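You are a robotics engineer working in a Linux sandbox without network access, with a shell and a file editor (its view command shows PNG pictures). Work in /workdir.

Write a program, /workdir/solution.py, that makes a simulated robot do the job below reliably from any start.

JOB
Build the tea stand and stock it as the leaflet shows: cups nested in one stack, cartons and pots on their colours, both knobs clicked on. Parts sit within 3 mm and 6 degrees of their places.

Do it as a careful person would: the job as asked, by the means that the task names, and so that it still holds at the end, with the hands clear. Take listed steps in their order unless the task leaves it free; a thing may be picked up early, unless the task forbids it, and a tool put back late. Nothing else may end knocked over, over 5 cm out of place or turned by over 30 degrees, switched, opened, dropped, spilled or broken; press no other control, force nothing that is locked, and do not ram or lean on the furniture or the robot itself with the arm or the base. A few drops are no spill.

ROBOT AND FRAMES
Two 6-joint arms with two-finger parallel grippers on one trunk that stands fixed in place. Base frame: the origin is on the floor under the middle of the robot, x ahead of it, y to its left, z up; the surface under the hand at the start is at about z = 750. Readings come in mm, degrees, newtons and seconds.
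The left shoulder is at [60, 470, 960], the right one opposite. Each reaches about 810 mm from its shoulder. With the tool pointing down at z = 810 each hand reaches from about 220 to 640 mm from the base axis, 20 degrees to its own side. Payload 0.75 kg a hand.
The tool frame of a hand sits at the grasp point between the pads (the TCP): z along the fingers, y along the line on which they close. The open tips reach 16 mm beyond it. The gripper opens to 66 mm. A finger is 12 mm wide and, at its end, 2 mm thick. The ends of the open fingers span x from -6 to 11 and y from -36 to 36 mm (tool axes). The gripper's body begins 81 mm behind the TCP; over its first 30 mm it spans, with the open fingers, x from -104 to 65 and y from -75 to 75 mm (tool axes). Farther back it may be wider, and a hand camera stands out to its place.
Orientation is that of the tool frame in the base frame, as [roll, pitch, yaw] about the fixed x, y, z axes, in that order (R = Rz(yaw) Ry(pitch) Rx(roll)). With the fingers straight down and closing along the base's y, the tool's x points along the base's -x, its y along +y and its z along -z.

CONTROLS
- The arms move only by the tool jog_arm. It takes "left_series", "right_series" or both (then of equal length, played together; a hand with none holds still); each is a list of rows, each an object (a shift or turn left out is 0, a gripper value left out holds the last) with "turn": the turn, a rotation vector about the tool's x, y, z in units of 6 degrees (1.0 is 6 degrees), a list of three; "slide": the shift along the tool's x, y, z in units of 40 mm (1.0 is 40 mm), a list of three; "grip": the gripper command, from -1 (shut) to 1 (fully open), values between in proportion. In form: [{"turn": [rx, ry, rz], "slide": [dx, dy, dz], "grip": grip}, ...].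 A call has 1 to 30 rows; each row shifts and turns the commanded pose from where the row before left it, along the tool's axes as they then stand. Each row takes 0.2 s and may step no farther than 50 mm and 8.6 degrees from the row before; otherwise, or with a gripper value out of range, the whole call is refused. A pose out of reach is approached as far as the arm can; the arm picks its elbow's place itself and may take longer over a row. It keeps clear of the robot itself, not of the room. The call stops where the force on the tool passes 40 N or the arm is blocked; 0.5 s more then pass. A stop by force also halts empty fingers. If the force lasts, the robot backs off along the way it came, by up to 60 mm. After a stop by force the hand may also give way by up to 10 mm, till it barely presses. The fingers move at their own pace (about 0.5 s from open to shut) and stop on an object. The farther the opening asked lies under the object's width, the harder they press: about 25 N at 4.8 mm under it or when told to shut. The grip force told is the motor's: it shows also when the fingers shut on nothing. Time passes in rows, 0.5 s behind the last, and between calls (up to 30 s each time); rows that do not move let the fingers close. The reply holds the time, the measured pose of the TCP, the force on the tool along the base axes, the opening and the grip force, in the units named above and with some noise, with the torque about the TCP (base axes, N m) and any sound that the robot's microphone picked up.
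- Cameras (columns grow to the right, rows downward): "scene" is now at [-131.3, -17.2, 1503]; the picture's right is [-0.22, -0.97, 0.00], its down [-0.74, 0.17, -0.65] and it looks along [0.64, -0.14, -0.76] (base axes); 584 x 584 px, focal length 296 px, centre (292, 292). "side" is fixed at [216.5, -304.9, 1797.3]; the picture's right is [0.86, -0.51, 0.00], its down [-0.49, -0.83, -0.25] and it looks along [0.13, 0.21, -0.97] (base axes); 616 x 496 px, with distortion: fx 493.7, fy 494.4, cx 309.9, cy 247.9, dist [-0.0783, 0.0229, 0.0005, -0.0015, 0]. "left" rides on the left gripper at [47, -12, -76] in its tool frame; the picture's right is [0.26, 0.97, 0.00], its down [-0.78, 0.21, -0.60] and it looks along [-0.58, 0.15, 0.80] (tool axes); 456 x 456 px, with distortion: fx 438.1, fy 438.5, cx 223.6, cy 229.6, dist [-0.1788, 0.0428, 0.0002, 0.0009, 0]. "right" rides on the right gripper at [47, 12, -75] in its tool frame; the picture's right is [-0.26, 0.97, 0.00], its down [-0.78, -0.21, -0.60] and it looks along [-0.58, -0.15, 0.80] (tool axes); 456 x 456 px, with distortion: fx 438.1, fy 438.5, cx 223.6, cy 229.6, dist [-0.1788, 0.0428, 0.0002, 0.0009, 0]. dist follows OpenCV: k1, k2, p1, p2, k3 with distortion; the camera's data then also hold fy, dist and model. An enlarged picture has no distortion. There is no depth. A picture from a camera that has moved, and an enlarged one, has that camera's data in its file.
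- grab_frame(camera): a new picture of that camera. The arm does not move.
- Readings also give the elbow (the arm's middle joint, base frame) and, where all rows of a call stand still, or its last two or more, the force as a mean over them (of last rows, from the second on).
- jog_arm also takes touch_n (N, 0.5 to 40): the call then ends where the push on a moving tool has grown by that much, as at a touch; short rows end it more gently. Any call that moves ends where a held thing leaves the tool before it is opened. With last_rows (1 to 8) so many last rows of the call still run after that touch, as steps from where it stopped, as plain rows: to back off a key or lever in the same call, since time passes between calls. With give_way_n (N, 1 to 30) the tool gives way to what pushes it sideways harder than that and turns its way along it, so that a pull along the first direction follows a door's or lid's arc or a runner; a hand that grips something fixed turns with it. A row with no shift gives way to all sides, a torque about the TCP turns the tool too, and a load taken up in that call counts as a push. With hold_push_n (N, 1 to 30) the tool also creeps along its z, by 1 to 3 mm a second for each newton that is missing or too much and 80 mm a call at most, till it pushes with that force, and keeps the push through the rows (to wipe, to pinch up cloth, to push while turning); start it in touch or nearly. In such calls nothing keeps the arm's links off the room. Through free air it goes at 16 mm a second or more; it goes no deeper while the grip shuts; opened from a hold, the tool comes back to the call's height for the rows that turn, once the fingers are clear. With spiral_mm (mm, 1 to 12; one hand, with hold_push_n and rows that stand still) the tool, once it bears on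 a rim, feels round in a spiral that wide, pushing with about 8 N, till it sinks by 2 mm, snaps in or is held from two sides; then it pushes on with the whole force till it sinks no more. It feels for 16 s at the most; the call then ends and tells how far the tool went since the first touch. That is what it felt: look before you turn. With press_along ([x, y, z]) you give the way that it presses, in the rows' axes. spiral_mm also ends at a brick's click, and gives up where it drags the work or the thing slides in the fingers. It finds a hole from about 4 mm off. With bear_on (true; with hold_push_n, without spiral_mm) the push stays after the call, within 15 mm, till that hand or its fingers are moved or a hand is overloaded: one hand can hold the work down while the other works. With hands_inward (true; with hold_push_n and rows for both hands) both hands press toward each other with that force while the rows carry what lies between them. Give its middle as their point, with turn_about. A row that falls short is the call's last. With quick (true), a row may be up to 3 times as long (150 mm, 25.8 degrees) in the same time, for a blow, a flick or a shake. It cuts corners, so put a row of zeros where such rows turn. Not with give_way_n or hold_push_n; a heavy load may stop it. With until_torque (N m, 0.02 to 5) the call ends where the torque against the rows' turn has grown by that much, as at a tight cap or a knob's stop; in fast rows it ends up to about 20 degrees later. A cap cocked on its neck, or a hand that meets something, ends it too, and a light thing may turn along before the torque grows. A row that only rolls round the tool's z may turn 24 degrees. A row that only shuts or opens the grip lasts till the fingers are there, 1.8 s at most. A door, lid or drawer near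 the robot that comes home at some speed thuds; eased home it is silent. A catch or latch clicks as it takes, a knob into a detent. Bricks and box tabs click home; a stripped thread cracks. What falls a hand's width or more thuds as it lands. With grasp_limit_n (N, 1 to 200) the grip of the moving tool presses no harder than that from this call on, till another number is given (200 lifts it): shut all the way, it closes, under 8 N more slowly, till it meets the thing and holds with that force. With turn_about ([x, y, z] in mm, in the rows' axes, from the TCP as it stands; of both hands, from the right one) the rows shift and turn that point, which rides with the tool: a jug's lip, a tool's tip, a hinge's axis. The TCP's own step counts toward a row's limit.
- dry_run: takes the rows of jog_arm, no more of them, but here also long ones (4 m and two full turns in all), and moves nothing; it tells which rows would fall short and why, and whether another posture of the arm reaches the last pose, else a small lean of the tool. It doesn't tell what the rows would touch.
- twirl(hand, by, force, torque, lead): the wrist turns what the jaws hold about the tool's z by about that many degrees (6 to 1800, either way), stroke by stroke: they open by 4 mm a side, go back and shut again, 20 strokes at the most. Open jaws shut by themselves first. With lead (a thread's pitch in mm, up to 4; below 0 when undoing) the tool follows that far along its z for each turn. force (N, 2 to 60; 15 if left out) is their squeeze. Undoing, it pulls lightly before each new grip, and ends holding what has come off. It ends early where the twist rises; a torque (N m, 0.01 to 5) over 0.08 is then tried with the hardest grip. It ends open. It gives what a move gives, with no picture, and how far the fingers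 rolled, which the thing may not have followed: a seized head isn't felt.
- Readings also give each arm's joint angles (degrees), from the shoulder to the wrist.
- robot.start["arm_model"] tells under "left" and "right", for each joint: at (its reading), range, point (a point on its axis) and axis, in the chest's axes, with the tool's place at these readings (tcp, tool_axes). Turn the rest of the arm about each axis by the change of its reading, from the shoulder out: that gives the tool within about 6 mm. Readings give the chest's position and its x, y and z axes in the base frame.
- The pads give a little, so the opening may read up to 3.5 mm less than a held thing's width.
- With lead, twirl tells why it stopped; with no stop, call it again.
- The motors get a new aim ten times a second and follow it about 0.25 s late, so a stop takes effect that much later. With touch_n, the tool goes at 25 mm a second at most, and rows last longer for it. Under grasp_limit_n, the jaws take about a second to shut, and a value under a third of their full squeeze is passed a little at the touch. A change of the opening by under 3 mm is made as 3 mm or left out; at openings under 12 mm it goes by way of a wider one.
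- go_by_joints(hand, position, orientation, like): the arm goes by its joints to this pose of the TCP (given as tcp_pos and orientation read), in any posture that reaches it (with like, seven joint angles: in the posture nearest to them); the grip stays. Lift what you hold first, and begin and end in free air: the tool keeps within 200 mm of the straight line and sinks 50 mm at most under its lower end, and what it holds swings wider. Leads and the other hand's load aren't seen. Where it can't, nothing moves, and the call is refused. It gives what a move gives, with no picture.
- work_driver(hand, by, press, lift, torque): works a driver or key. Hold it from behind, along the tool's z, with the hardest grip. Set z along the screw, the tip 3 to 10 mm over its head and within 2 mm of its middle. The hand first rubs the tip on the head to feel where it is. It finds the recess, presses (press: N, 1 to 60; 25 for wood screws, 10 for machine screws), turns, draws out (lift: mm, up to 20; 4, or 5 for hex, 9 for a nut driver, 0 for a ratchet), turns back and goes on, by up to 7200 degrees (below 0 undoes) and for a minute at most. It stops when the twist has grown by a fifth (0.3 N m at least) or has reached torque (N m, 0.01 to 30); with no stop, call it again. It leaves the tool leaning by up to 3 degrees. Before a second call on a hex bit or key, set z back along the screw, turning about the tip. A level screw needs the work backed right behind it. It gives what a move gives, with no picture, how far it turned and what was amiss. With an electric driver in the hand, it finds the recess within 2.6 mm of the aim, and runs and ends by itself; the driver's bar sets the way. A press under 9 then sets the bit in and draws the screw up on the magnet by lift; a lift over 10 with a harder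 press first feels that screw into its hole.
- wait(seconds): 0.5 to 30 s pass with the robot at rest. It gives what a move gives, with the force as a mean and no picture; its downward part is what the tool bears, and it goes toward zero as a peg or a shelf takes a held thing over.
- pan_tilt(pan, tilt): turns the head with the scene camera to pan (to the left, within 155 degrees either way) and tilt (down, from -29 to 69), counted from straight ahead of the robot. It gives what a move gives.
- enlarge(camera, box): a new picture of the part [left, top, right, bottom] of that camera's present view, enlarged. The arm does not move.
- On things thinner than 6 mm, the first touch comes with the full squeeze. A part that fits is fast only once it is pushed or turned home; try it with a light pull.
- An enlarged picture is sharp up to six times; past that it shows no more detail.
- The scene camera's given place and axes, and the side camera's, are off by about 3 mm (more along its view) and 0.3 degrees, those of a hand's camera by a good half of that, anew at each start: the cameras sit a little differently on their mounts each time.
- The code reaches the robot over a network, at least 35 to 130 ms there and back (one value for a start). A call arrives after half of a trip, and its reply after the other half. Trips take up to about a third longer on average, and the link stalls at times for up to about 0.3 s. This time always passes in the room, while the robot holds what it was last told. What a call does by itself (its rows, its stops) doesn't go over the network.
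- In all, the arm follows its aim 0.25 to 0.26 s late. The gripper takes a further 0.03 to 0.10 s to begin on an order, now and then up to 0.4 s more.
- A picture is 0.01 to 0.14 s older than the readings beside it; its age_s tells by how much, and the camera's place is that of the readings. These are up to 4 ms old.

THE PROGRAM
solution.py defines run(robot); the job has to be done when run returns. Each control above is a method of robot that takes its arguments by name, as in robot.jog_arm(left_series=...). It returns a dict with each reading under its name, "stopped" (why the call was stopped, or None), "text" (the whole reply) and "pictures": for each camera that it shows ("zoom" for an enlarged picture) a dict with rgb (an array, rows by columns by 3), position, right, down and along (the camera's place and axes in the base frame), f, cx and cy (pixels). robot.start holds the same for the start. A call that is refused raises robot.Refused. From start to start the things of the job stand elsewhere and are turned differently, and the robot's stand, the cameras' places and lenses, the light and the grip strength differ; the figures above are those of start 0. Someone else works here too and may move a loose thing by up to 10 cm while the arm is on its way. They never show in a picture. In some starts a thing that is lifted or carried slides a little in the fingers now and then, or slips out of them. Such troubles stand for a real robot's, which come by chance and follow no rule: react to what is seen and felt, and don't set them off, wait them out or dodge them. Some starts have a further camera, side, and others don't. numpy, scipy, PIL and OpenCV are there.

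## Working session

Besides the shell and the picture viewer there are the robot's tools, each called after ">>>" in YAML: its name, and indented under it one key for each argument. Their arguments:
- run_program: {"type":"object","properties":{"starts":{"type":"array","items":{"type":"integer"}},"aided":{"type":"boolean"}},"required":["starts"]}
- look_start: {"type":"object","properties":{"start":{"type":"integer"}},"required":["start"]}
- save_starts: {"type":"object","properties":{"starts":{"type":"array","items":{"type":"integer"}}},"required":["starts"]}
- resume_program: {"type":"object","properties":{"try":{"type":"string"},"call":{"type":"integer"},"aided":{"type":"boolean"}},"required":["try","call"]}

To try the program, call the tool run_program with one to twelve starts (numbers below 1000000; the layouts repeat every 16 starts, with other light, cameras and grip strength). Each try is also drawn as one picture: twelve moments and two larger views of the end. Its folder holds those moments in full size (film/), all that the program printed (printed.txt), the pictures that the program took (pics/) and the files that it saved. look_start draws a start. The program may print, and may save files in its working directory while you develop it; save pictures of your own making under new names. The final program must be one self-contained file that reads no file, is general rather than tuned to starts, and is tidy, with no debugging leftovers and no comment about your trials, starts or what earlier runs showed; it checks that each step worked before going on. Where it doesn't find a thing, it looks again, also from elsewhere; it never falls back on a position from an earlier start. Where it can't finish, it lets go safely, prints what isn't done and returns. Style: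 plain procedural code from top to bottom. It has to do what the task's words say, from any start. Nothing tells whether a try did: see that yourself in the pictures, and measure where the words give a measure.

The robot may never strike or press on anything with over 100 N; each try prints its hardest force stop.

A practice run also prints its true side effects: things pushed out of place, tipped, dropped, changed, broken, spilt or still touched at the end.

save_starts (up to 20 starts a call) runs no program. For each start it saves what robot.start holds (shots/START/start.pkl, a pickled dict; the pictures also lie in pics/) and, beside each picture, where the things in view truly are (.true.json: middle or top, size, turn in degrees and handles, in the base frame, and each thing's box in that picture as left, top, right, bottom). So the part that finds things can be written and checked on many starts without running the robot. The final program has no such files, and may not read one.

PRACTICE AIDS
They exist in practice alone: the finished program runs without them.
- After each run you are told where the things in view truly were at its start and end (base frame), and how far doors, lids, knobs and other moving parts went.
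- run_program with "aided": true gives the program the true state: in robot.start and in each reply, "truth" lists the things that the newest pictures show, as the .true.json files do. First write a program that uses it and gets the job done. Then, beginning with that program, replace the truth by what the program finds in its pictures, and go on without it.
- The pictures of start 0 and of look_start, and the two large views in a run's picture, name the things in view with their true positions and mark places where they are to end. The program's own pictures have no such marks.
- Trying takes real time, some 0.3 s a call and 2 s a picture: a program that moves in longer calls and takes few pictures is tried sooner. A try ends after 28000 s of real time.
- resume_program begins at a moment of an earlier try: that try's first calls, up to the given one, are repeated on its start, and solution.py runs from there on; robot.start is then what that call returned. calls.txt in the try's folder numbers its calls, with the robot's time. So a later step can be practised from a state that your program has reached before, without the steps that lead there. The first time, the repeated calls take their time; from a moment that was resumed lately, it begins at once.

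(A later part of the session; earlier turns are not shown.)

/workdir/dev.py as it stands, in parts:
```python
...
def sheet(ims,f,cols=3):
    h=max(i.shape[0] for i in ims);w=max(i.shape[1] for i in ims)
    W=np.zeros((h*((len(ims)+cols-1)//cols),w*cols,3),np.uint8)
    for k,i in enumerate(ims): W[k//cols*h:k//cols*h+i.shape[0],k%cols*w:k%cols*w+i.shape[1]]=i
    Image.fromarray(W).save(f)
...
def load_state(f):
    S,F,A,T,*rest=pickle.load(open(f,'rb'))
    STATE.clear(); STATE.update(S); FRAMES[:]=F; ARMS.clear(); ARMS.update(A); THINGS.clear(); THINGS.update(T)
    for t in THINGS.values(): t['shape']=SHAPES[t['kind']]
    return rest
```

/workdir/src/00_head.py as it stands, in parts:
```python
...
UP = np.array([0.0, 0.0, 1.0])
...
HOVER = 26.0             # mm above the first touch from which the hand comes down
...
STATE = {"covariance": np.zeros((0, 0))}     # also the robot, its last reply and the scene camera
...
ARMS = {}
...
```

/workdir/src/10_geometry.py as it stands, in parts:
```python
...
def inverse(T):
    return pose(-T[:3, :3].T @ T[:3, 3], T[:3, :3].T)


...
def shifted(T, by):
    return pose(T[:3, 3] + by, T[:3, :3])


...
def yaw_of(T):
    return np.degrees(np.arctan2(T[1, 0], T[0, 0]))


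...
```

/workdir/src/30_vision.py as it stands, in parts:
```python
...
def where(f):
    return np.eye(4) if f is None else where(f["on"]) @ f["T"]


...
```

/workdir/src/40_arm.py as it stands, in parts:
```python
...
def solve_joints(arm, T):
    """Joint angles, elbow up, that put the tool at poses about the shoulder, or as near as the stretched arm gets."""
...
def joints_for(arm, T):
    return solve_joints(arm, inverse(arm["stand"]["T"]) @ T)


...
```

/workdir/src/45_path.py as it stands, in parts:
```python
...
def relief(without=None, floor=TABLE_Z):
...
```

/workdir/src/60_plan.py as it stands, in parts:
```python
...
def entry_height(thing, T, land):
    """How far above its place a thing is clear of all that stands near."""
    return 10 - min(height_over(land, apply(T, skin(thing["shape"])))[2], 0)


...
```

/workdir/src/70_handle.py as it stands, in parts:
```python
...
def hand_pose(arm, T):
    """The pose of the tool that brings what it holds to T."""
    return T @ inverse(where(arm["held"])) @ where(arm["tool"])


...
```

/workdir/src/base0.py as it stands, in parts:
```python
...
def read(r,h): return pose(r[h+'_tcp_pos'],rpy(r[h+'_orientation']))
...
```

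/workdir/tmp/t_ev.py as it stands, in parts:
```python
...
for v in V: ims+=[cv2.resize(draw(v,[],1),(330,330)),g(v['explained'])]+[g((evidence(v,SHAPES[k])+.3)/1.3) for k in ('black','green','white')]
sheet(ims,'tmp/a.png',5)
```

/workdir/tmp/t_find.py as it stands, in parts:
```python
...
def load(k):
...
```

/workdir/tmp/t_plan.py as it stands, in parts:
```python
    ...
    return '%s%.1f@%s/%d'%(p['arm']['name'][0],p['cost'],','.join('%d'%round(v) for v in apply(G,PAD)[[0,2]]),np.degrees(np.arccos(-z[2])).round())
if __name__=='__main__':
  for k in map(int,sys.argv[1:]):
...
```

```bash
cd /workdir; grep -v '    jog' runs/021_start0/log.txt | sed -n '12,400p' | cut -c1-190 | sed 's/  */ /g'
```

```text
[32 t79 c31] CHECKPOINT 00
[32 t79 c31] PLAN wall near wall right cost 0.0 at [ 0. 0. 42.] w6 along [ 0.01 -0. -1. ]
[37 t87 c34] look 11 s0.94 l0.90 r0.98 corr 1.0 
[45 t93 c35] look 12 s0.92 l0.90 r0.98 corr 0.3 
[51 t100 c35] PICK near wall True 5.1
[58 t110 c39] look 13 s0.96 l0.91 r0.89 corr 2.8 slip [-0.9 0.6 0.5 0.9 0.2 0.6] 0.86[191, 45, 47] at [ 2.33 2.13 40.95 0.53 -0.08 0.99] 
[69 t122 c39] lower 12.0 True [-0.65 -1.35 9.86 -0.51 -0.1 -0.35]
[72 t122 c41] look 14 s0.95 l0.90 r0.83 corr 0.4 slip [ 0.5 -0.2 1. -0.1 -0. -0. ] 0.85[214, 100, 40] at [-2.02 -1.44 9.22 -0.62 0.02 -0.36] 
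[75 t127 c41] lower 5.5 False [-0.61 -1.13 9.38 -0.72 -0.1 -0.45]
[78 t127 c44] look 15 s0.95 l0.89 r0.87 corr 0.2 slip [-0.4 0.5 -1.2 0.4 0. 0.1] 0.89[166, 81, 54] at [-2.31 -1.24 7.96 -0.38 -0. -0.44] 
[86 t136 c44] FEEL False [-0.28 -0.81 7.92 -0.88 -0.11 -0.89]
[86 t136 c44] ENTER False [-0.28 -0.81 7.92 -0.88 -0.11 -0.89]
[91 t138 c47] look 16 s0.95 l0.92 r0.90 corr 0.3 slip [ 0.7 -0.2 0.1 -0.3 -0.9 -0.3] 0.84[84, 65, 52] at [-0.3 9.75 35. 1.03 0.58 -0.9 ] 
[97 t146 c47] lower 12.0 False [-0.83 -1.18 21.8 -0.56 -0.31 0.05]
[100 t146 c50] look 17 s0.96 l0.91 r0.88 corr 0.4 slip [-0.1 -0.1 -0.1 -0.1 0.1 0.1] 0.83[93, 63, 51] at [-2.46 -1.4 21.12 -0.71 -0.29 0.23] 
[110 t157 c50] lower 5.5 True [ 1.17 0.18 5.73 -0.95 -0.39 0.21]
[110 t157 c50] ENTER True [ 1.17 0.18 5.73 -0.95 -0.39 0.21]
[114 t160 c50] lower 0.0 True [ 1.98 -0.43 0.27 -1.04 -0.49 0.2 ]
[114 t160 c50] release [ 1.98 -0.43 0.27 -1.04 -0.49 0.2 ]
[118 t164 c50] SEAT True
[121 t164 c53] look 18 s0.95 l0.90 r0.90 corr 0.9 
[121 t164 c53] SITS near wall True [-0.26 -0.94 0.03 -1.01 -0.02 0.02]
[121 t164 c53] FILL 0 wall True
[122 t168 c53] CHECKPOINT 01
[122 t168 c53] PLAN wall far wall right cost 0.2 at [ 0. 0. 42.] w6 along [ 0.01 -0. -1. ]
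[129 t180 c56] look 19 s0.94 l0.90 r0.89 corr 1.5 
[138 t187 c58] look 20 s0.94 l0.91 r0.98 corr 0.4 
[144 t194 c58] PICK far wall True 5.1
[150 t203 c61] look 21 s0.94 l0.85 r0.90 corr 1.5 slip [-0.9 1. 0.3 1.4 0.2 0.6] 0.90[181, 51, 55] at [ 0.08 1.53 43.58 1.33 0.06 0.93] 
[158 t212 c61] lower 12.0 True [-0.21 0.62 10.63 -0.31 -0.14 -0.38]
[161 t212 c63] look 22 s0.93 l0.86 r0.90 corr 0.4 slip [ 0.2 0. 0.1 0.1 -0.1 0.1] 0.90[168, 73, 55] at [-1.51 0.31 10.59 -0.17 -0.14 -0.29] 
[166 t217 c63] lower 5.5 True [ 0.64 -0.05 4.96 -0.19 -0.04 -0.22]
[166 t217 c63] ENTER True [ 0.64 -0.05 4.96 -0.19 -0.04 -0.22]
[169 t220 c63] lower 0.0 True [ 2.1 -0.46 0.01 -0.39 -0.34 -0.22]
[169 t220 c63] release [ 2.1 -0.46 0.01 -0.39 -0.34 -0.22]
[171 t222 c63] SEAT True
[174 t222 c65] look 23 s0.92 l0.84 r0.91 corr 0.4 POOR [('white pot', (0.21), 19)]
[174 t222 c65] SITS far wall True [ 0.38 -1.38 -0.01 -1.16 -0.03 0.03]
[174 t222 c65] FILL 1 wall True
[175 t226 c65] CHECKPOINT 02
[175 t226 c66] PLAN divider first divider right cost 1.7 at [-45. 0. 57.] w6 along [ 0.26 -0.01 -0.97]
[182 t234 c68] look 24 s0.85 l0.91 r0.87 corr 1.3 
[190 t240 c70] look 25 s0.86 l0.93 r0.84 corr 0.4 
[196 t247 c70] PICK first divider True 4.9
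[202 t253 c74] look 26 s0.92 l0.86 r0.90 corr 0.7 slip [ 1.1 -0.3 0.6 -0.3 -0.5 -0.2] 0.85[6, 90, 31] at [ 1.44 -0.35 78.8 -0.16 -0.58 0.01] POOR [('white pot', (0.44), 16)]
[211 t263 c74] lower 48.5 True [ 0.16 0.52 48.68 -0.07 -0. -0.27]
[214 t263 c76] look 27 s0.92 l0.84 r0.85 corr 0.3 slip [ 0.1 -0.3 -0.1 -0.2 -0. -0. ] 0.82[6, 88, 26] at [-0.28 -0.13 48.4 -0.28 -0.04 -0.27] 
[219 t269 c76] lower 42.0 True [ 0.25 -0.34 40.97 -0.12 -0.13 -0.32]
[225 t273 c76] lower 26 True [-0.34 -0.77 24.39 -0.22 -0.03 -0.46]
[228 t273 c78] look 28 s0.94 l0.79 r0.88 corr 0.2 slip [-0.1 -0.1 0.1 -0.1 0.1 0. ] 0.83[0, 82, 26] at [-0.98 -0.78 24.35 -0.39 0.05 -0.47] 
[231 t278 c78] lower 19.5 True [-1. -1.46 17.32 -0.86 0.32 -0.39]
[231 t278 c78] ENTER True [-1. -1.46 17.32 -0.86 0.32 -0.39]
[235 t281 c78] lower 0.0 True [ 1.6 0.22 0.06 -0.74 0.03 -0.49]
[235 t281 c78] release [ 1.6 0.22 0.06 -0.74 0.03 -0.49]
[237 t283 c78] SEAT True
[240 t283 c80] look 29 s0.91 l0.81 r0.86 corr 0.2 
[240 t283 c80] SITS first divider False [ 0.43 -0.2 -3.44 -0.67 0.2 -0.1 ]
[240 t283 c80] FILL 2 divider False
[241 t286 c80] CHECKPOINT 03
[241 t286 c80] PLAN divider second divider right cost 2.8 at [-45. 0. 57.] w6 along [ 0.38 -0.01 -0.92]
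[248 t294 c83] look 30 s0.87 l0.93 r0.92 corr 0.6 
[256 t300 c84] look 31 s0.88 l0.93 r0.80 corr 0.2 
[262 t307 c84] PICK second divider True 4.9
[268 t312 c87] look 32 s0.93 l0.87 r0.90 corr 0.6 slip [ 0.6 -0.1 0.7 -0.2 -0.5 -0.1] 0.90[4, 104, 22] at [ 0.87 -3.08 81.11 -0.07 -0.67 -0.34] POOR [('white pot', (0.44), 18)]
[277 t322 c87] lower 48.5 True [-0.45 0.71 47.84 0.74 -0.51 0.82]
[280 t322 c89] look 33 s0.96 l0.86 r0.92 corr 0.4 slip [-0. -0.1 0. -0.1 0.1 -0. ] 0.86[3, 104, 23] at [-1.1 0.4 47.72 0.58 -0.4 0.8 ] POOR [('white pot', (0.45), 20)]
[283 t326 c89] lower 42.0 True [ 0.66 -1.08 42.13 0.4 -0.2 0.54]
[288 t330 c89] lower 26 True [ 0.49 0.37 26.36 0.52 -0.37 0.46]
[291 t330 c91] look 34 s0.96 l0.81 r0.89 corr 0.2 slip [-0.2 -0.1 0.1 -0.1 -0. 0. ] 0.79[0, 73, 20] at [-0.28 0.51 26.07 0.41 -0.39 0.52] 
[296 t336 c91] lower 19.5 True [ 0.62 0.39 19.37 0.53 -0.39 0.4 ]
[296 t336 c91] ENTER True [ 0.62 0.39 19.37 0.53 -0.39 0.4 ]
[300 t339 c91] lower 0.0 True [ 0.84 0.5 -0.12 0.55 -0.46 0.38]
[300 t339 c91] release [ 0.84 0.5 -0.12 0.55 -0.46 0.38]
[302 t341 c92] SEAT True
[305 t341 c94] look 35 s0.95 l0.82 r0.90 corr 0.4 
[305 t341 c94] SITS second divider False [ 0.31 -0.86 -3.64 -0.18 0.3 0.25]
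[305 t341 c94] FILL 3 divider False
[306 t345 c94] CHECKPOINT 04
[306 t345 c94] PLAN green green carton right cost 1.6 at [ 0. 0. 69.] w56 along [-0.01 -0.5 -0.86]
[313 t354 c95] look 36 s0.82 l0.89 r0.90 corr 1.1 
[322 t359 c96] look 37 s0.79 l0.85 r0.89 corr 0.3 
[328 t366 c96] PICK green carton True 55.0
[335 t378 c98] look 38 s0.92 l0.76 r0.90 corr 1.5 slip [ 0.2 0.6 0.1 0. -0.2 -0.1] 0.62[30, 33, 87] at [ -5.01 0.51 110.45 0.12 0.02 -0.56] 
[341 t384 c98] lower 76.22716495167413 True [ 0.75 -0.29 75.79 -0.03 0.13 0.64]
[349 t391 c98] lower 12.0 True [-0.88 1.12 11.5 0.11 0.18 -0.04]
[352 t391 c99] look 39 s0.89 l0.81 r0.77 corr 0.9 slip [ 0.3 0.6 -0. 0.4 -0.2 -0. ] 0.78[18, 67, 79] at [-0.56 2.97 11.15 0.5 0.02 -0.09] 
[356 t396 c99] lower 5.5 False [ 1.8 -2.16 7.42 0.32 -0.43 0.45]
[359 t396 c101] look 40 s0.90 l0.79 r0.78 corr 0.3 slip [ 0.8 0.7 0.4 0.5 -0.7 0.2] 0.82[22, 66, 77] at [ 1.99 0.51 7.34 0.88 -1. 0.61] 
[365 t402 c101] FEEL True [ 1.46 0.06 3.72 0.93 -1.39 0.54]
[365 t402 c101] lower 5.5 True [ 1.46 0.06 3.72 0.93 -1.39 0.54]
[365 t402 c101] ENTER True [ 1.46 0.06 3.72 0.93 -1.39 0.54]
[367 t404 c101] lower 0.0 True [ 0.41 0.21 0.38 1.03 -1.2 0.84]
[367 t404 c101] release [ 0.41 0.21 0.38 1.03 -1.2 0.84]
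[369 t406 c101] SEAT True
[372 t406 c103] look 41 s0.91 l0.81 r0.85 corr 0.2 
[372 t406 c103] SITS green carton True [-0.11 0.32 -0.29 0.07 -0.13 0.97]
[372 t406 c103] FILL 4 green True
[373 t409 c103] CHECKPOINT 05
[373 t409 c103] PLAN red red carton right cost 0.9 at [ 0. 0. 69.] w56 along [ 0. 0.13 -0.99]
[380 t416 c104] look 42 s0.87 l0.88 r0.82 corr 1.1 
[388 t421 c105] look 43 s0.86 l0.85 r0.73 corr 0.3 
[394 t428 c105] PICK red carton True 55.0
[400 t435 c107] look 44 s0.90 l0.81 r0.82 corr 1.1 slip [ 0.8 0. 0.9 -0.8 -0.4 -0.9] 0.52[5, 62, 75] at [ 3.22 1.8 114.26 -0.53 -0.45 -1.11] 
[406 t441 c107] lower 79.79698091168734 False [ 1.33 0.22 81.03 0.63 -0.56 -0.16]
[414 t448 c107] lower 12.0 True [ 0.87 -0.76 12.01 0.77 -0.87 -0.71]
[417 t448 c109] look 45 s0.89 l0.81 r0.85 corr 0.7 slip [-0.2 1. -0.3 0.3 0. 0. ] 0.65[14, 49, 87] at [ 0.79 -1.12 11.54 1.11 -0.89 -0.64] 
[422 t453 c109] lower 5.5 False [ 0.95 2.39 6.88 1.51 -1.12 -0.48]
[425 t453 c111] look 46 s0.90 l0.82 r0.88 corr 0.2 slip [-1. -1.1 0.4 -0.2 0.8 0.3] 0.71[16, 65, 72] at [ 0.58 -0.3 7.05 1.22 -0.33 -0.1 ] 
[433 t462 c111] FEEL False [ 0.03 -1.22 5.82 1.18 -0.29 -0.23]
[433 t462 c111] ENTER False [ 0.03 -1.22 5.82 1.18 -0.29 -0.23]
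[437 t463 c113] look 47 s0.87 l0.81 r0.86 corr 0.3 SLIDE [ 1. 5.3 0.4 4.9 -0.9 -0.2] 0.52[14, 60, 75] at [-6.22 -0.86 31.36 4.64 0.79 0.06] 
[440 t468 c113] lower 79.79698091168734 True [ 1.33 2.05 44.33 -0.04 0.03 0.18]
[447 t474 c114] lower 12.0 True [-0.49 -0.35 11.61 0.24 -0.46 -0.31]
[450 t474 c116] look 48 s0.90 l0.81 r0.91 corr 0.4 slip [-0.1 0. -0.1 0. 0. 0.1] 0.72[6, 41, 85] at [-0.08 -1.74 11.27 0.29 -0.42 -0.12] 
[455 t480 c116] lower 5.5 False [ 1.8 1.21 6.97 0.74 -1. -0.2 ]
[458 t480 c118] look 49 s0.90 l0.82 r0.91 corr 0.2 slip [-0.8 -0.9 0.6 -0.7 0.7 0.2] 0.73[7, 63, 79] at [ 1.61 -1.21 7.31 0.09 -0.35 -0.02] 
[466 t488 c118] FEEL False [-0.64 -1.76 7.08 0.04 -0.36 -0.2 ]
[466 t488 c118] ENTER False [-0.64 -1.76 7.08 0.04 -0.36 -0.2 ]
[470 t489 c120] look 50 s0.88 l0.79 r0.93 corr 0.2 SLIDE [ 0.4 3.9 0.4 3.5 -0.4 -0.2] 0.63[6, 58, 69] at [-8.37 -4.66 32.79 1.69 1.28 0.03] 
[473 t494 c120] lower 79.79698091168734 True [-1.23 0.42 46.04 -0.29 0.22 0.03]
[478 t498 c120] lower 12.0 False [ 2.42 2.47 16.84 0.1 -0.27 -0.02]
[481 t498 c122] look 51 s0.90 l0.81 r0.88 corr 0.4 slip [ 0.4 -0.4 -0. -0.3 -0.3 0. ] 0.75[5, 58, 84] at [ 3.15 0.39 16.52 -0.17 -0.62 0.05] 
[487 t504 c122] lower 5.5 True [-0.13 -0.77 4.47 -0.66 0.04 0.03]
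[487 t504 c122] ENTER True [-0.13 -0.77 4.47 -0.66 0.04 0.03]
[490 t507 c122] lower 0.0 True [ 0.37 0.37 -0.1 -0.56 0.04 0.02]
[490 t507 c122] release [ 0.37 0.37 -0.1 -0.56 0.04 0.02]
[492 t509 c122] SEAT True
[495 t509 c124] look 52 s0.90 l0.82 r0.93 corr 0.5 
[495 t509 c124] SITS red carton True [ 0.11 -0.09 -0.37 -0.27 0.49 -0.29]
[495 t509 c124] FILL 5 red True
[496 t512 c124] CHECKPOINT 06
[496 t512 c124] PLAN yellow yellow carton right cost 1.0 at [ 0. 0. 69.] w56 along [ 0.01 -0.01 -1. ]
[503 t520 c125] look 53 s0.91 l0.81 r0.90 corr 0.8 
[511 t525 c126] look 54 s0.91 l0.80 r0.87 corr 0.1 
[517 t531 c126] PICK yellow carton True 55.0
[523 t537 c128] look 55 s0.89 l0.82 r0.82 corr 0.4 slip [-0.1 -0.2 -0.3 -0. -0.1 -0.4] 0.73[16, 58, 139] at [ 1.96 1.96 112.65 0.23 0.01 -0.2 ] 
[528 t543 c128] lower 79.95195217400669 True [-0.18 0.65 79.23 0.16 0.18 -0.36]
[535 t549 c128] lower 12.0 True [-1.51 -1.3 10.51 -0.02 0.33 -0.37]
[538 t549 c130] look 56 s0.92 l0.82 r0.92 corr 0.6 slip [ 0.1 -0.6 0. -0.5 -0.1 0. ] 0.86[4, 50, 111] at [-1.15 -3.15 10.37 -0.53 0.18 -0.38] 
[542 t554 c130] lower 5.5 False [ 2.75 1.26 7.27 0.07 -0.51 -0.46]
[545 t554 c132] look 57 s0.93 l0.84 r0.90 corr 0.2 slip [-0.1 -0.1 0.3 -0.1 0.2 0.1] 0.85[6, 50, 99] at [ 3.18 -0.37 7.38 -0.02 -0.44 -0.27] 
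[553 t562 c132] FEEL False [ 0.36 -1.08 7.21 0.04 -0.65 -0.63]
[553 t562 c132] ENTER False [ 0.36 -1.08 7.21 0.04 -0.65 -0.63]
[557 t563 c134] look 58 s0.91 l0.82 r0.89 corr 0.2 SLIDE [ 0.6 3.2 0. 3.1 -0.6 0.1] 0.91[16, 72, 134] at [-4.77 -3.35 32.27 1.36 0.65 0.26] base [ 0.8 -2.2 -0. -0. 0. -0.6] 
[559 t566 c134] lower 79.95195217400669 True [-1.01 1.4 44.13 0.06 -0.09 0.1 ]
[565 t571 c134] lower 12.0 True [-0.29 0.52 12.37 0.45 -0.59 0.27]
[568 t571 c135] look 59 s0.93 l0.83 r0.90 corr 0.3 slip [ 0.2 0.5 0. 0.4 -0.2 -0. ] 0.91[5, 52, 118] at [ 0.12 -0.96 11.52 0.77 -0.72 0.21] 
[574 t577 c135] lower 5.5 True [ 0.09 1.72 5.61 1.01 -1.02 0.32]
[574 t577 c135] ENTER True [ 0.09 1.72 5.61 1.01 -1.02 0.32]
[576 t579 c135] lower 0.0 False [ 0.31 2.02 5.51 1.01 -1.11 0.12]
[576 t579 c135] release [ 0.31 2.02 5.51 1.01 -1.11 0.12]
[579 t582 c135] SEAT True
[582 t582 c137] look 60 s0.92 l0.83 r0.88 corr 0.4 
[582 t582 c137] SITS yellow carton False [ 1.6 -1.82 3.69 -0.77 -7.42 0.15]
[582 t582 c137] FILL 6 yellow False
[583 t585 c137] CHECKPOINT 07
[583 t585 c137] PLAN white white pot right cost 0.6 at [ 0. 0. 56.] w34 along [ 0. -0. -1.]
[590 t594 c138] look 61 s0.88 l0.91 r0.99 corr 0.8 
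[598 t599 c139] look 62 s0.89 l0.94 r0.96 corr 0.5 
[605 t607 c139] PICK white pot True 32.6
[611 t615 c141] look 63 s0.90 l0.85 r0.82 corr 1.9 slip [-0.6 -0.5 0.1 -0.1 0.1 0. ] 0.78[32, 49, 61] at [ 0.58 -3.66 107.23 -0.45 0.17 -0.46] 
[620 t624 c141] lower 75.9612974467077 True [-0.05 -1.31 74.65 -1.22 -0.62 -0.56]
[628 t630 c141] lower 12.0 True [-0.02 0.35 12.11 -1.14 -0.53 -0.64]
[631 t630 c143] look 64 s0.91 l0.83 r0.81 corr 1.1 slip [ 0. 0.1 -0.2 0.1 0.1 0. ] 0.83[17, 10, 69] at [-1.54 1.87 11.2 -0.95 -0.34 -0.59] 
[635 t636 c143] lower 5.5 False [-0.06 -0.65 8.72 -0.95 -0.3 -0.61]
[638 t636 c145] look 65 s0.92 l0.84 r0.83 corr 0.4 slip [ 0. 0.1 -0.3 0.1 -0. -0. ] 0.83[15, 8, 68] at [-1.57 1.86 8.53 -0.78 -0.31 -0.58] 
[639 t638 c145] FEEL True [ 1.34 -1.56 6.52 -1. -0.46 -0.59]
[640 t639 c145] lower 5.5 False [ 1.34 -1.65 6.52 -1. -0.46 -0.59]
[643 t639 c147] look 66 s0.86 l0.81 r0.79 corr 0.2 slip [-0. 0.2 -0.1 0.2 -0. -0. ] 0.82[13, 9, 61] at [-0.69 0.68 6.19 -0.73 -0.41 -0.56] POOR [('second divider', (0.23), 101)]
[649 t646 c147] FEEL True [ 0.86 -1.77 4.86 -0.97 -0.57 -0.58]
[649 t646 c147] lower 5.5 True [ 0.86 -1.77 4.86 -0.97 -0.57 -0.58]
[649 t646 c147] ENTER True [ 0.86 -1.77 4.86 -0.97 -0.57 -0.58]
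[651 t648 c148] lower 0.0 False [ 0.86 -2.33 4.18 -1.14 -0.67 -0.69]
[651 t648 c148] release [ 0.86 -2.33 4.18 -1.14 -0.67 -0.69]
[654 t651 c148] SEAT True
[657 t651 c149] look 67 s0.84 l0.82 r0.83 corr 0.8 POOR [('second divider', (0.16), 211)]
[657 t651 c149] SITS white pot True [-0.19 -1.12 0.15 -0.15 0.06 -0. ]
[657 t651 c149] FILL 7 white True
[658 t654 c149] CHECKPOINT 08
[658 t654 c150] PLAN black black pot right cost 0.3 at [ 0. 0. 56.] w34 along [-0.23 -0.13 -0.97]
[665 t661 c151] look 68 s0.91 l0.88 r0.94 corr 1.4 
[673 t666 c151] look 69 s0.90 l0.90 r0.93 corr 0.2 
[681 t673 c151] PICK black pot True 32.4
[685 t677 c153] look 70 s0.85 l0.80 r0.85 corr 1.0 slip [ 0.2 0.6 0.7 -0. -0.5 -0. ] 0.83[42, 29, 12] at [ 0.48 -0.02 129.95 -0.48 -0.62 -0.76] POOR [('second divider', (0.24), 101)]
[692 t684 c153] lower 102.09911307974005 True [-0.22 1.03 99.99 1.23 0.24 0.18]
[700 t691 c153] lower 12.0 True [-0.07 -0.4 11.93 1.82 0.4 -0.18]
[703 t691 c154] look 71 s0.82 l0.84 r0.83 corr 0.9 slip [-0.5 1. -0. 0.6 0.2 -0. ] 0.70[17, 6, 16] at [-0.43 -0.63 11.87 2.36 0.67 -0.18] POOR [('second divider', (0.37), 131)]
[708 t697 c154] lower 5.5 True [ 0.5 1.19 5.36 2.75 0.66 -0.25]
[708 t697 c154] ENTER True [ 0.5 1.19 5.36 2.75 0.66 -0.25]
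[712 t700 c154] lower 0.0 False [ 0.32 1.68 1.88 2.97 0.69 -0.33]
[712 t700 c154] release [ 0.32 1.68 1.88 2.97 0.69 -0.33]
[715 t703 c154] SEAT True
[718 t703 c156] look 72 s0.88 l0.85 r0.81 corr 0.6 
[718 t703 c156] SITS black pot True [ 1.04 -0.45 -1.4 0.29 1.3 -0.01]
[718 t703 c156] FILL 8 black True
[719 t706 c156] CHECKPOINT 09
[719 t706 c157] PLAN cup cup 1 right cost 1.9 at [ 0. 0. 53.] w59 along [ 0.13 0.22 -0.97]
[726 t713 c158] look 73 s0.93 l0.82 r0.89 corr 1.5 
[734 t718 c159] look 74 s0.96 l0.82 r0.81 corr 0.3 
[740 t725 c159] PICK cup 1 True 51.4
[744 t736 c160] TRAVEL FAILED [ 32.29 -3.19 -10.23 -0.53 -0.91 0.83]
[744 t736 c160] SEAT False
[744 t736 c160] FILL 9 cup False
[745 t737 c160] CHECKPOINT 10
```

```bash
cd /workdir; tail -12 runs/021_start7/log.txt | cut -c1-170 | sed 's/  */ /g'; echo; tail -9 runs/021_start3/log.txt | cut -c1-170 | sed 's/  */ /g'; echo; tail -9 runs/021_start0/log.txt | cut -c1-170 | sed 's/  */ /g'; echo; awk -F'[][ ]' '$2>=343 && $2<=365' runs/021_start0/log.txt | grep jog | cut -c1-170 | sed 's/  */ /g'
```

```text
[33 t82 c33] PLAN wall near wall right cost 0.5 at [-22. 0. 42.] w6 along [ 0.01 0.38 -0.92]
[35 t89 c34] jog r 21 d [ -15.3 368.1 -185.9] mv [ -13.5 369. -176.4] off [-2.1 -2. 1.6] w 23.9 
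[38 t89 c36] look 11 s0.93 l0.92 r0.98 corr 0.9 
[39 t92 c36] jog r 1 d [ 0.9 1.4 -14. ] mv [ 1.3 3.1 -11.1] off [ 0.4 -0.3 3.5] w 23.9 
[40 t93 c36] jog r 1 d [-0.8 -2.2 -8.4] mv [-0.6 -0.5 -5.4] off [0.6 1.5 6.5] w 23.9 
[40 t93 c36] PICK near wall False 23.9
[40 t93 c36] FILL 0 wall False
[41 t94 c36] CHECKPOINT 01
[43 t98 c37] jog r 3 d [-0.2 0.9 67.5] mv [-2.7 -3.1 50.6] off [ -2.8 -3.2 -12.3] w 65.9 
[44 t102 c37] jog r 20 d [ 15.2 -369. 170.7] mv [ 16.4 -371.2 172. ] off [ 1.7 -2.1 -5.8] w 65.9 
[45 t103 c37] jog r 2 d [ 0.7 0.4 -29.9] mv [ -1.3 1.4 -21.8] off [ 0.2 -0.7 2.4] w 65.9 
[46 t103 c38] look 12 r0.93 corr 0.5 

[255 t317 c95] jog l 1 d [0. 0.1 9. ] mv [-0.6 0. 9. ] off [ -1.8 4.2 -20.1] w 5.0 
[255 t317 c95] PICK first divider True 5.0
[256 t320 c96] jog l 8 d [-34.2 62. 248.7] mv [-26.1 51. 256.9] off [ 5.8 -4.9 -12.1] w 5.0 [-175.57 -92.17 252.42 3.49 -1.52 90.16]
[257 t325 c96] jog l 20 d [ 145.8 118.9 -200.5] mv [ 128.5 106. -169.9] off [-11.8 -19. 18.2] w 5.0 [-42.96 12.16 82.34 2.24 -2.79 9.24]
[258 t326 c97] jog l 3 d [ 11.8 19. -21.2] mv [ 12.4 19.1 -19.3] off [ 0.6 -0. -1.2] w 5.0 [-32.92 28.42 62.92 -0.37 -0.08 -0.14]
[258 t326 c97] TRAVEL FAILED [ 27.49 29.27 -19.19 0.29 -0.08 -0.27]
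[258 t326 c97] SEAT False
[258 t326 c97] FILL 2 divider False
[259 t327 c97] CHECKPOINT 03

[740 t725 c159] PICK cup 1 True 51.4
[741 t728 c159] jog r 7 d [-19.1 -44.5 206.5] mv [-20. -36.9 207.5] off [ 2.3 4.9 -16.9] w 51.4 [ -15.01 150.43 215.16 -5.79 1.7 -149.3 ]
[742 t731 c159] jog r 21 d [ 113.1 -88.9 -197.5] mv [ 60.9 -31. -77.6] off [-49.8 62.5 104.2] w 51.4 [-11.68 72.09 138.43 -13.9 -3.3 -79.13]
[743 t735 c160] jog r 9 d [ 49.8 -62.5 -107.2] mv [ 46.2 -56. -103.3] off [-3.6 6.3 2.2] w 49.1 [-30.02 15.08 33.79 0.09 -0.88 0.24]
[744 t736 c160] jog r 1 d [ 3.6 -6.3 -5.2] mv [ 1. -0.6 -2.3] off [-2.6 5.6 -0.1] w 47.2 [-29.74 13.93 31.5 0.16 -1.15 0.66]
[744 t736 c160] TRAVEL FAILED [ 32.29 -3.19 -10.23 -0.53 -0.91 0.83]
[744 t736 c160] SEAT False
[744 t736 c160] FILL 9 cup False
[745 t737 c160] CHECKPOINT 10

[343 t386 c98] jog r 1 d [ -0.5 0.8 -14.8] mv [ -0.5 -0.5 -14.6] off [0.4 1.2 5.6] w 55.0 [ 0.31 1.23 34.44 0.06 0.17 0.38]
[344 t387 c98] jog r 1 d [ 0.4 0.7 -9. ] mv [ 1.2 0.5 -9.2] off [1.1 1. 5.4] w 55.0 [-0.86 0.57 25.2 -0.02 0.17 0.17]
[345 t388 c98] jog r 1 d [-0.9 -0.1 -5.3] mv [-0.4 -0.2 -5.5] off [1.6 0.9 5.1] w 55.0 [-0.38 0.82 19.66 0. 0.08 0.21]
[346 t389 c98] jog r 1 d [ 0.1 0.5 -3.1] mv [ 0.1 -0.1 -3.1] off [1.6 0.4 5.1] w 55.0 [-0.51 1.07 16.53 0.11 0.09 0.21]
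[347 t389 c98] jog r 1 d [-0.2 0.6 -1.8] mv [ 0.2 0.2 -1.6] off [2.1 0. 5.3] w 55.0 [-0.83 0.76 14.93 0.01 0.17 0.16]
[348 t390 c98] jog r 1 d [-0.5 0.2 -1.5] mv [-0.3 -0.2 -1.6] off [ 2.3 -0.3 5.2] w 55.0 [-0.68 0.98 13.33 0.01 0.26 0.01]
[349 t391 c98] jog r 1 d [-0.2 0.5 -1.5] mv [ 0.3 -0. -1.8] off [ 2.7 -0.9 4.9] w 55.0 [-0.88 1.12 11.5 0.11 0.18 -0.04]
[353 t393 c99] jog r 1 d [-0.4 2.7 -1.5] mv [-3.5 4.3 -2.8] off [ 0.3 -0.9 3.2] w 55.0 [ 3.27 -1.13 8.32 0.59 -0.15 0.3 ]
[354 t394 c99] jog r 1 d [ 3.2 -2.6 -1.5] mv [ 0.3 -0. -0.3] off [-2.6 1.6 4.4] w 55.0 [ 3.17 -1.23 8.02 0.5 -0.34 0.2 ]
[355 t395 c99] jog r 1 d [ 1.2 -0.6 -1.5] mv [ 1.3 0.6 -0.7] off [-2.5 2.8 5.2] w 55.1 [ 2.1 -1.95 7.32 0.42 -0.51 0.3 ]
[356 t396 c99] jog r 1 d [ 0.3 -1.1 -1.5] mv [0.2 0.1 0.1] off [-2.6 4. 6.8] w 55.0 [ 1.8 -2.16 7.42 0.32 -0.43 0.45]
[360 t398 c101] jog r 1 d [1.1 0.3 0. ] mv [-0.4 1.9 0.5] off [-3.5 3.8 6.9] w 55.0 [ 2.52 -1.66 7.88 0.7 -1.05 0.54]
[361 t399 c101] jog r 1 d [ 0.4 -0.3 0. ] mv [ 0.1 -0. -0. ] off [-3.8 4.1 6.9] w 55.0 [ 2.41 -1.65 7.88 0.7 -1.05 0.54]
[362 t400 c101] jog r 1 d [ 0.9 -0.6 0. ] mv [ 0.2 -0. -0. ] off [-4.5 4.7 6.9] w 55.0 [ 2.31 -1.65 7.88 0.7 -1.14 0.49]
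[363 t401 c101] jog r 1 d [ 0.9 -0.6 0. ] mv [ 0.4 -0.2 -0.5] off [-5. 5.1 6.4] w 55.0 [ 1.89 -1.55 7.38 0.61 -1.15 0.49]
[364 t401 c101] jog r 1 d [ 0.4 -0.3 0. ] mv [ 0.2 -0. -0. ] off [-5.2 5.5 6.4] w 55.0 [ 1.69 -1.55 7.38 0.61 -1.15 0.49]
[365 t402 c101] jog r 1 d [ 0.8 -0.8 0. ] mv [ 0.5 -1.2 -3.6] off [-5.5 5. 2.8] w 55.0 [ 1.46 0.06 3.72 0.93 -1.39 0.54]
```

View /workdir/runs/021_start0/v074.jpg

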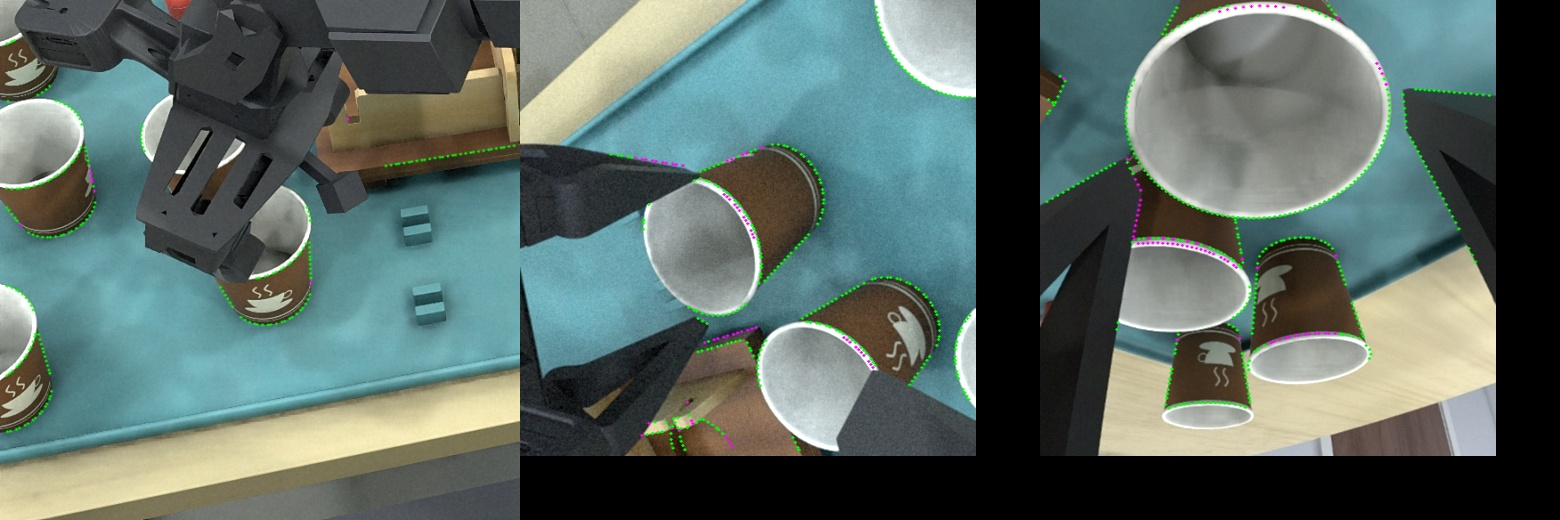

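```bash
cd /workdir; export OMP_NUM_THREADS=1 OPENBLAS_NUM_THREADS=1; cat > tmp/t6.py <<'EOF'
exec(open('/workdir/dev.py').read())
for f,h,k in (('runs/021_start0/cp_10.pkl','right',9),('runs/021_start3/cp_03.pkl','left',2)):
    load_state(f); arm=ARMS[h]; place=STATE['places'][k]; thing=arm['held']
    clear=max(entry_height(thing,where(place),relief())-10,place['gates'][0])
    g=hand_pose(arm,shifted(where(place),(clear+HOVER)*UP))
    print(clear,joints_for(arm,g),arm['q'],arm['flange']['total'],STATE['reply'][h+'_joint angles'])
    print(joints_for(arm,hand_pose(arm,where(place))), where(place)[:3,3], yaw_of(where(place)),yaw_of(where(thing)))
EOF
python tmp/t6.py; grep -n "PLAN divider" runs/021_start3/log.txt; sed -n 741,744p runs/021_start0/calls.txt | cut -c1-300
```

```text
8.033228812936386 [  43.91   80.65    0.      4.34  112.49 -162.89] [  44.35   79.56    1.55    4.55  111.42 -163.36] [-0.32 -0.52 -0.11  0.49 -1.13  2.23] [44.7, 67.9, 0.0, 14.8, 4.0, 111.6, -165.7]
[  43.9    83.67    0.      4.25  109.48 -163.15] [467.46 -52.55 772.92] 58.124329996810154 58.96381209274297
44.57802769584384 [-39.89  78.02   0.   -16.98 117.94 132.81] [-39.8   75.92   4.03 -16.8  115.86 133.77] [-0.38  0.35 -0.1   0.94 -0.12 -0.5 ] [39.4, 64.6, 0.0, 14.7, 17.8, 116.3, -134.2]
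[-39.92  84.21   0.   -16.16 111.99 134.72] [470.89  57.18 784.61] 0.5666018860343583 0.3917350809313814
154:[169 t212 c79] PLAN divider first divider right cost 3.0 at [32.  0. 50.] w6 along [ 0.38 -0.   -0.92] RELAY [ 110.  -145.7   -0. ]
207:[229 t282 c91] PLAN divider first divider left cost 0.1 at [ 0.  0. 50.] w6 along [ 0.01 -0.38 -0.93]
741 728.0 s jog_arm
742 730.7 s jog_arm
743 735.0 s jog_arm
744 735.8 s jog_arm
```

```bash
cd /workdir; export OMP_NUM_THREADS=1 OPENBLAS_NUM_THREADS=1; cat > tmp/t7.py <<'EOF'
exec(open('/workdir/dev.py').read())
def data(run,hand):
    M=[m for m in pickle.load(open('runs/%s/moves.pkl'%run,'rb')) if m[0]==hand]
    out=[]
    for (n,a0,a1,r,q,held,stop,sh,ln) in M:
        arm=dict(lengths=ln); f=lambda T: solve_joints(arm,inverse(sh)@T)
        out.append((f(a0),f(a1),f(r)))
    return np.array(out)
def scatter(panels,f,cols=3,S=430):
    ims=[]
    for title,pts,xl,yl in panels:
        im=np.full((S,S,3),255,np.uint8)
        px=lambda x,y:(int((x-xl[0])/(xl[1]-xl[0])*S),int(S-(y-yl[0])/(yl[1]-yl[0])*S))
        for g in np.arange(-5,5.1,.5):
            cv2.line(im,px(g,yl[0]),px(g,yl[1]),(150,)*3 if g==0 else (225,)*3); cv2.line(im,px(xl[0],g),px(xl[1],g),(150,)*3 if g==0 else (225,)*3)
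        for (x,y),c in zip(pts,itertools.cycle([(0,0,0)])): cv2.circle(im,px(x,y),2,c,-1)
        cv2.putText(im,title,(4,14),0,.5,(200,0,0)); im[-1]=0; im[:,-1]=0; ims.append(im)
    sheet(ims,f,cols)
if __name__=='__main__':
    D=data('021_start0','right')
    u=D[1:,1]-D[:-1,2]; mv=D[1:,2]-D[:-1,2]
    small=abs(D[1:,1]-D[1:,0]).max(1)<6
    scatter([('joint %d: tension vs move (grid .5 deg)'%j,np.c_[u[small,j],mv[small,j]],(-2,2),(-2,2)) for j in range(6)],'tmp/a.png')
EOF
python tmp/t7.py
```

```text
(no output)
```

View /workdir/tmp/a.png

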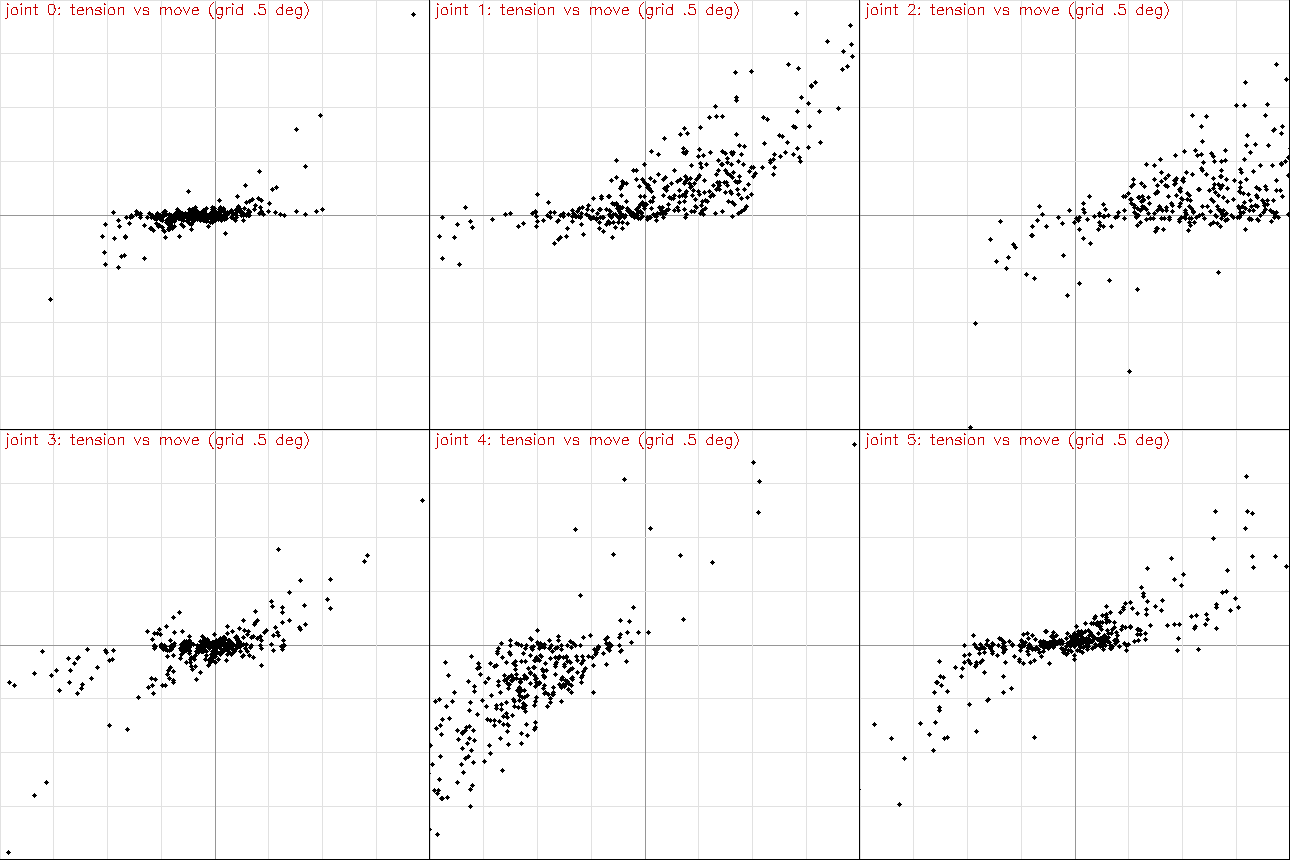

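```bash
cd /workdir; export OMP_NUM_THREADS=1 OPENBLAS_NUM_THREADS=1; cat > tmp/t8.py <<'EOF'
__name__='x'; exec(open('/workdir/tmp/t7.py').read())
import re
lines=[l for l in open('runs/021_start0/log.txt') if '    jog r' in l]
calls=[int(l[1:].split()[0]) for l in lines]
D=data('021_start0','right')
f=lambda v:' '.join('%5.2f'%x for x in v)
for i,c in enumerate(calls[:len(D)]):
    if 336<=c<=354 or 407<=c<=421 : print(c,'da',f(D[i,1]-D[i-1,1]),'| dq',f(D[i,2]-D[i-1,2]),'| off',f(D[i,2]-D[i,1]), D[i,2].round() if c in (336,407) else '')
EOF
python tmp/t8.py
```

```text
336 da  0.23 -0.59  1.02  0.31 -0.25 -0.61 | dq  0.27  0.02  1.12  0.34 -0.55 -0.74 | off -0.01  0.86 -1.80 -0.74  0.78  1.13 [ 32.  39.  66.  28.  63. 110.]
337 da -0.22  0.79  1.56  0.66 -1.95 -1.49 | dq -0.03  0.05  1.94  0.78 -1.99 -1.83 | off  0.17  0.13 -1.42 -0.62  0.74  0.79 
338 da -0.11  0.74  0.68  0.42 -1.18 -0.91 | dq -0.02  0.58  0.96  0.43 -1.35 -0.87 | off  0.27 -0.02 -1.13 -0.62  0.57  0.83 
339 da -0.08  0.35  0.35  0.22 -0.57 -0.48 | dq -0.00  0.29  0.32  0.19 -0.49 -0.44 | off  0.35 -0.08 -1.17 -0.65  0.66  0.87 
340 da -0.10  0.24  0.20  0.15 -0.34 -0.35 | dq -0.05  0.17  0.27  0.14 -0.37 -0.30 | off  0.39 -0.15 -1.10 -0.66  0.63  0.92 
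341 da -0.04  0.23  0.15  0.13 -0.31 -0.27 | dq -0.09  0.20  0.23  0.16 -0.29 -0.43 | off  0.34 -0.18 -1.02 -0.62  0.66  0.76 
342 da -0.08  2.04  1.76  1.31 -3.23 -2.41 | dq -0.12  1.94  2.13  1.34 -3.52 -2.45 | off  0.30 -0.28 -0.65 -0.59  0.38  0.71 
343 da  0.11  1.25  0.93  0.83 -1.91 -1.31 | dq  0.01  1.03  1.23  0.84 -1.99 -1.34 | off  0.20 -0.49 -0.35 -0.58  0.29  0.68 
344 da  0.05  0.93  0.26  0.49 -1.03 -0.76 | dq -0.02  0.96  0.29  0.61 -1.17 -0.73 | off  0.13 -0.46 -0.33 -0.47  0.16  0.71 
345 da  0.05  0.35  0.52  0.37 -0.75 -0.55 | dq -0.02  0.47  0.34  0.37 -0.58 -0.58 | off  0.07 -0.33 -0.51 -0.47  0.33  0.68 
346 da  0.04  0.34  0.04  0.17 -0.34 -0.23 | dq  0.02  0.30  0.09  0.04 -0.32 -0.18 | off  0.04 -0.38 -0.46 -0.59  0.35  0.74 
347 da  0.07  0.19  0.06  0.10 -0.24 -0.10 | dq -0.00  0.13  0.14  0.23 -0.35 -0.26 | off -0.03 -0.43 -0.38 -0.47  0.25  0.58 
348 da  0.05  0.09  0.17  0.11 -0.24 -0.14 | dq  0.03  0.01  0.33  0.11 -0.45 -0.10 | off -0.05 -0.51 -0.21 -0.47  0.04  0.62 
349 da  0.06  0.16  0.03  0.08 -0.19 -0.08 | dq  0.00  0.25 -0.10 -0.05 -0.06  0.06 | off -0.11 -0.42 -0.34 -0.60  0.17  0.76 
353 da  0.30  0.32 -0.26 -0.01 -0.19  0.24 | dq  0.41  0.30  0.11  0.09 -0.18 -0.14 | off -0.00 -0.44  0.03 -0.50  0.18  0.38 
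354 da -0.46  0.38 -0.36  0.06  0.21 -0.44 | dq -0.07  0.12 -0.11  0.16  0.11  0.01 | off  0.38 -0.70  0.28 -0.40  0.09  0.83 
407 da  0.05  1.30  3.22  0.20 -4.49 -0.55 | dq -0.06  0.59  3.55  0.23 -4.60 -0.61 | off  0.20 -0.13 -0.96 -0.16  0.81  0.65 [ 35.  43.  63.   7.  69. 122.]
408 da  0.08  1.20  1.62  0.15 -2.81 -0.32 | dq -0.02  1.40  1.26  0.12 -2.66 -0.18 | off  0.11  0.07 -1.32 -0.19  0.95  0.80 
409 da  0.08  0.51  1.36  0.11 -1.86 -0.19 | dq  0.01  0.46  1.38  0.10 -1.84 -0.15 | off  0.04  0.02 -1.30 -0.21  0.98  0.85 
410 da  0.06  0.59  0.33  0.06 -0.92 -0.08 | dq -0.01  0.47  0.58  0.07 -1.04 -0.16 | off -0.03 -0.10 -1.05 -0.20  0.87  0.76 
411 da  0.07  0.29  0.31  0.04 -0.60 -0.01 | dq  0.01  0.33  0.36  0.04 -0.70  0.01 | off -0.09 -0.06 -1.00 -0.20  0.77  0.78 
412 da  0.06  0.14  0.19  0.02 -0.34  0.01 | dq  0.04  0.23  0.08  0.02 -0.31 -0.01 | off -0.12  0.03 -1.11 -0.20  0.79  0.76 
413 da  0.03  0.04  0.23  0.02 -0.28 -0.01 | dq -0.02 -0.02  0.29  0.02 -0.26 -0.06 | off -0.17 -0.04 -1.05 -0.19  0.81  0.71 
414 da  0.07  0.17  0.01  0.01 -0.18  0.04 | dq  0.03  0.27 -0.14 -0.03  0.01  0.03 | off -0.21  0.06 -1.20 -0.23  1.00  0.70 
418 da  0.14  0.13  0.07  0.00 -0.22  0.11 | dq  0.14  0.16  0.14  0.02 -0.31 -0.00 | off -0.21  0.09 -1.13 -0.22  0.91  0.58 
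419 da -0.25  0.08  0.17  0.04 -0.22 -0.30 | dq -0.02  0.17 -0.00  0.07 -0.08 -0.08 | off  0.02  0.18 -1.31 -0.19  1.05  0.81 
420 da -0.08  0.12  0.09  0.02 -0.20 -0.12 | dq  0.00  0.03 -0.05  0.02  0.05 -0.20 | off  0.11  0.09 -1.45 -0.20  1.30  0.73 
421 da -0.09  0.11  0.12  0.03 -0.21 -0.13 | dq  0.01 -0.04  0.20  0.03 -0.52 -0.02 | off  0.21 -0.06 -1.37 -0.19  0.99  0.83 
```

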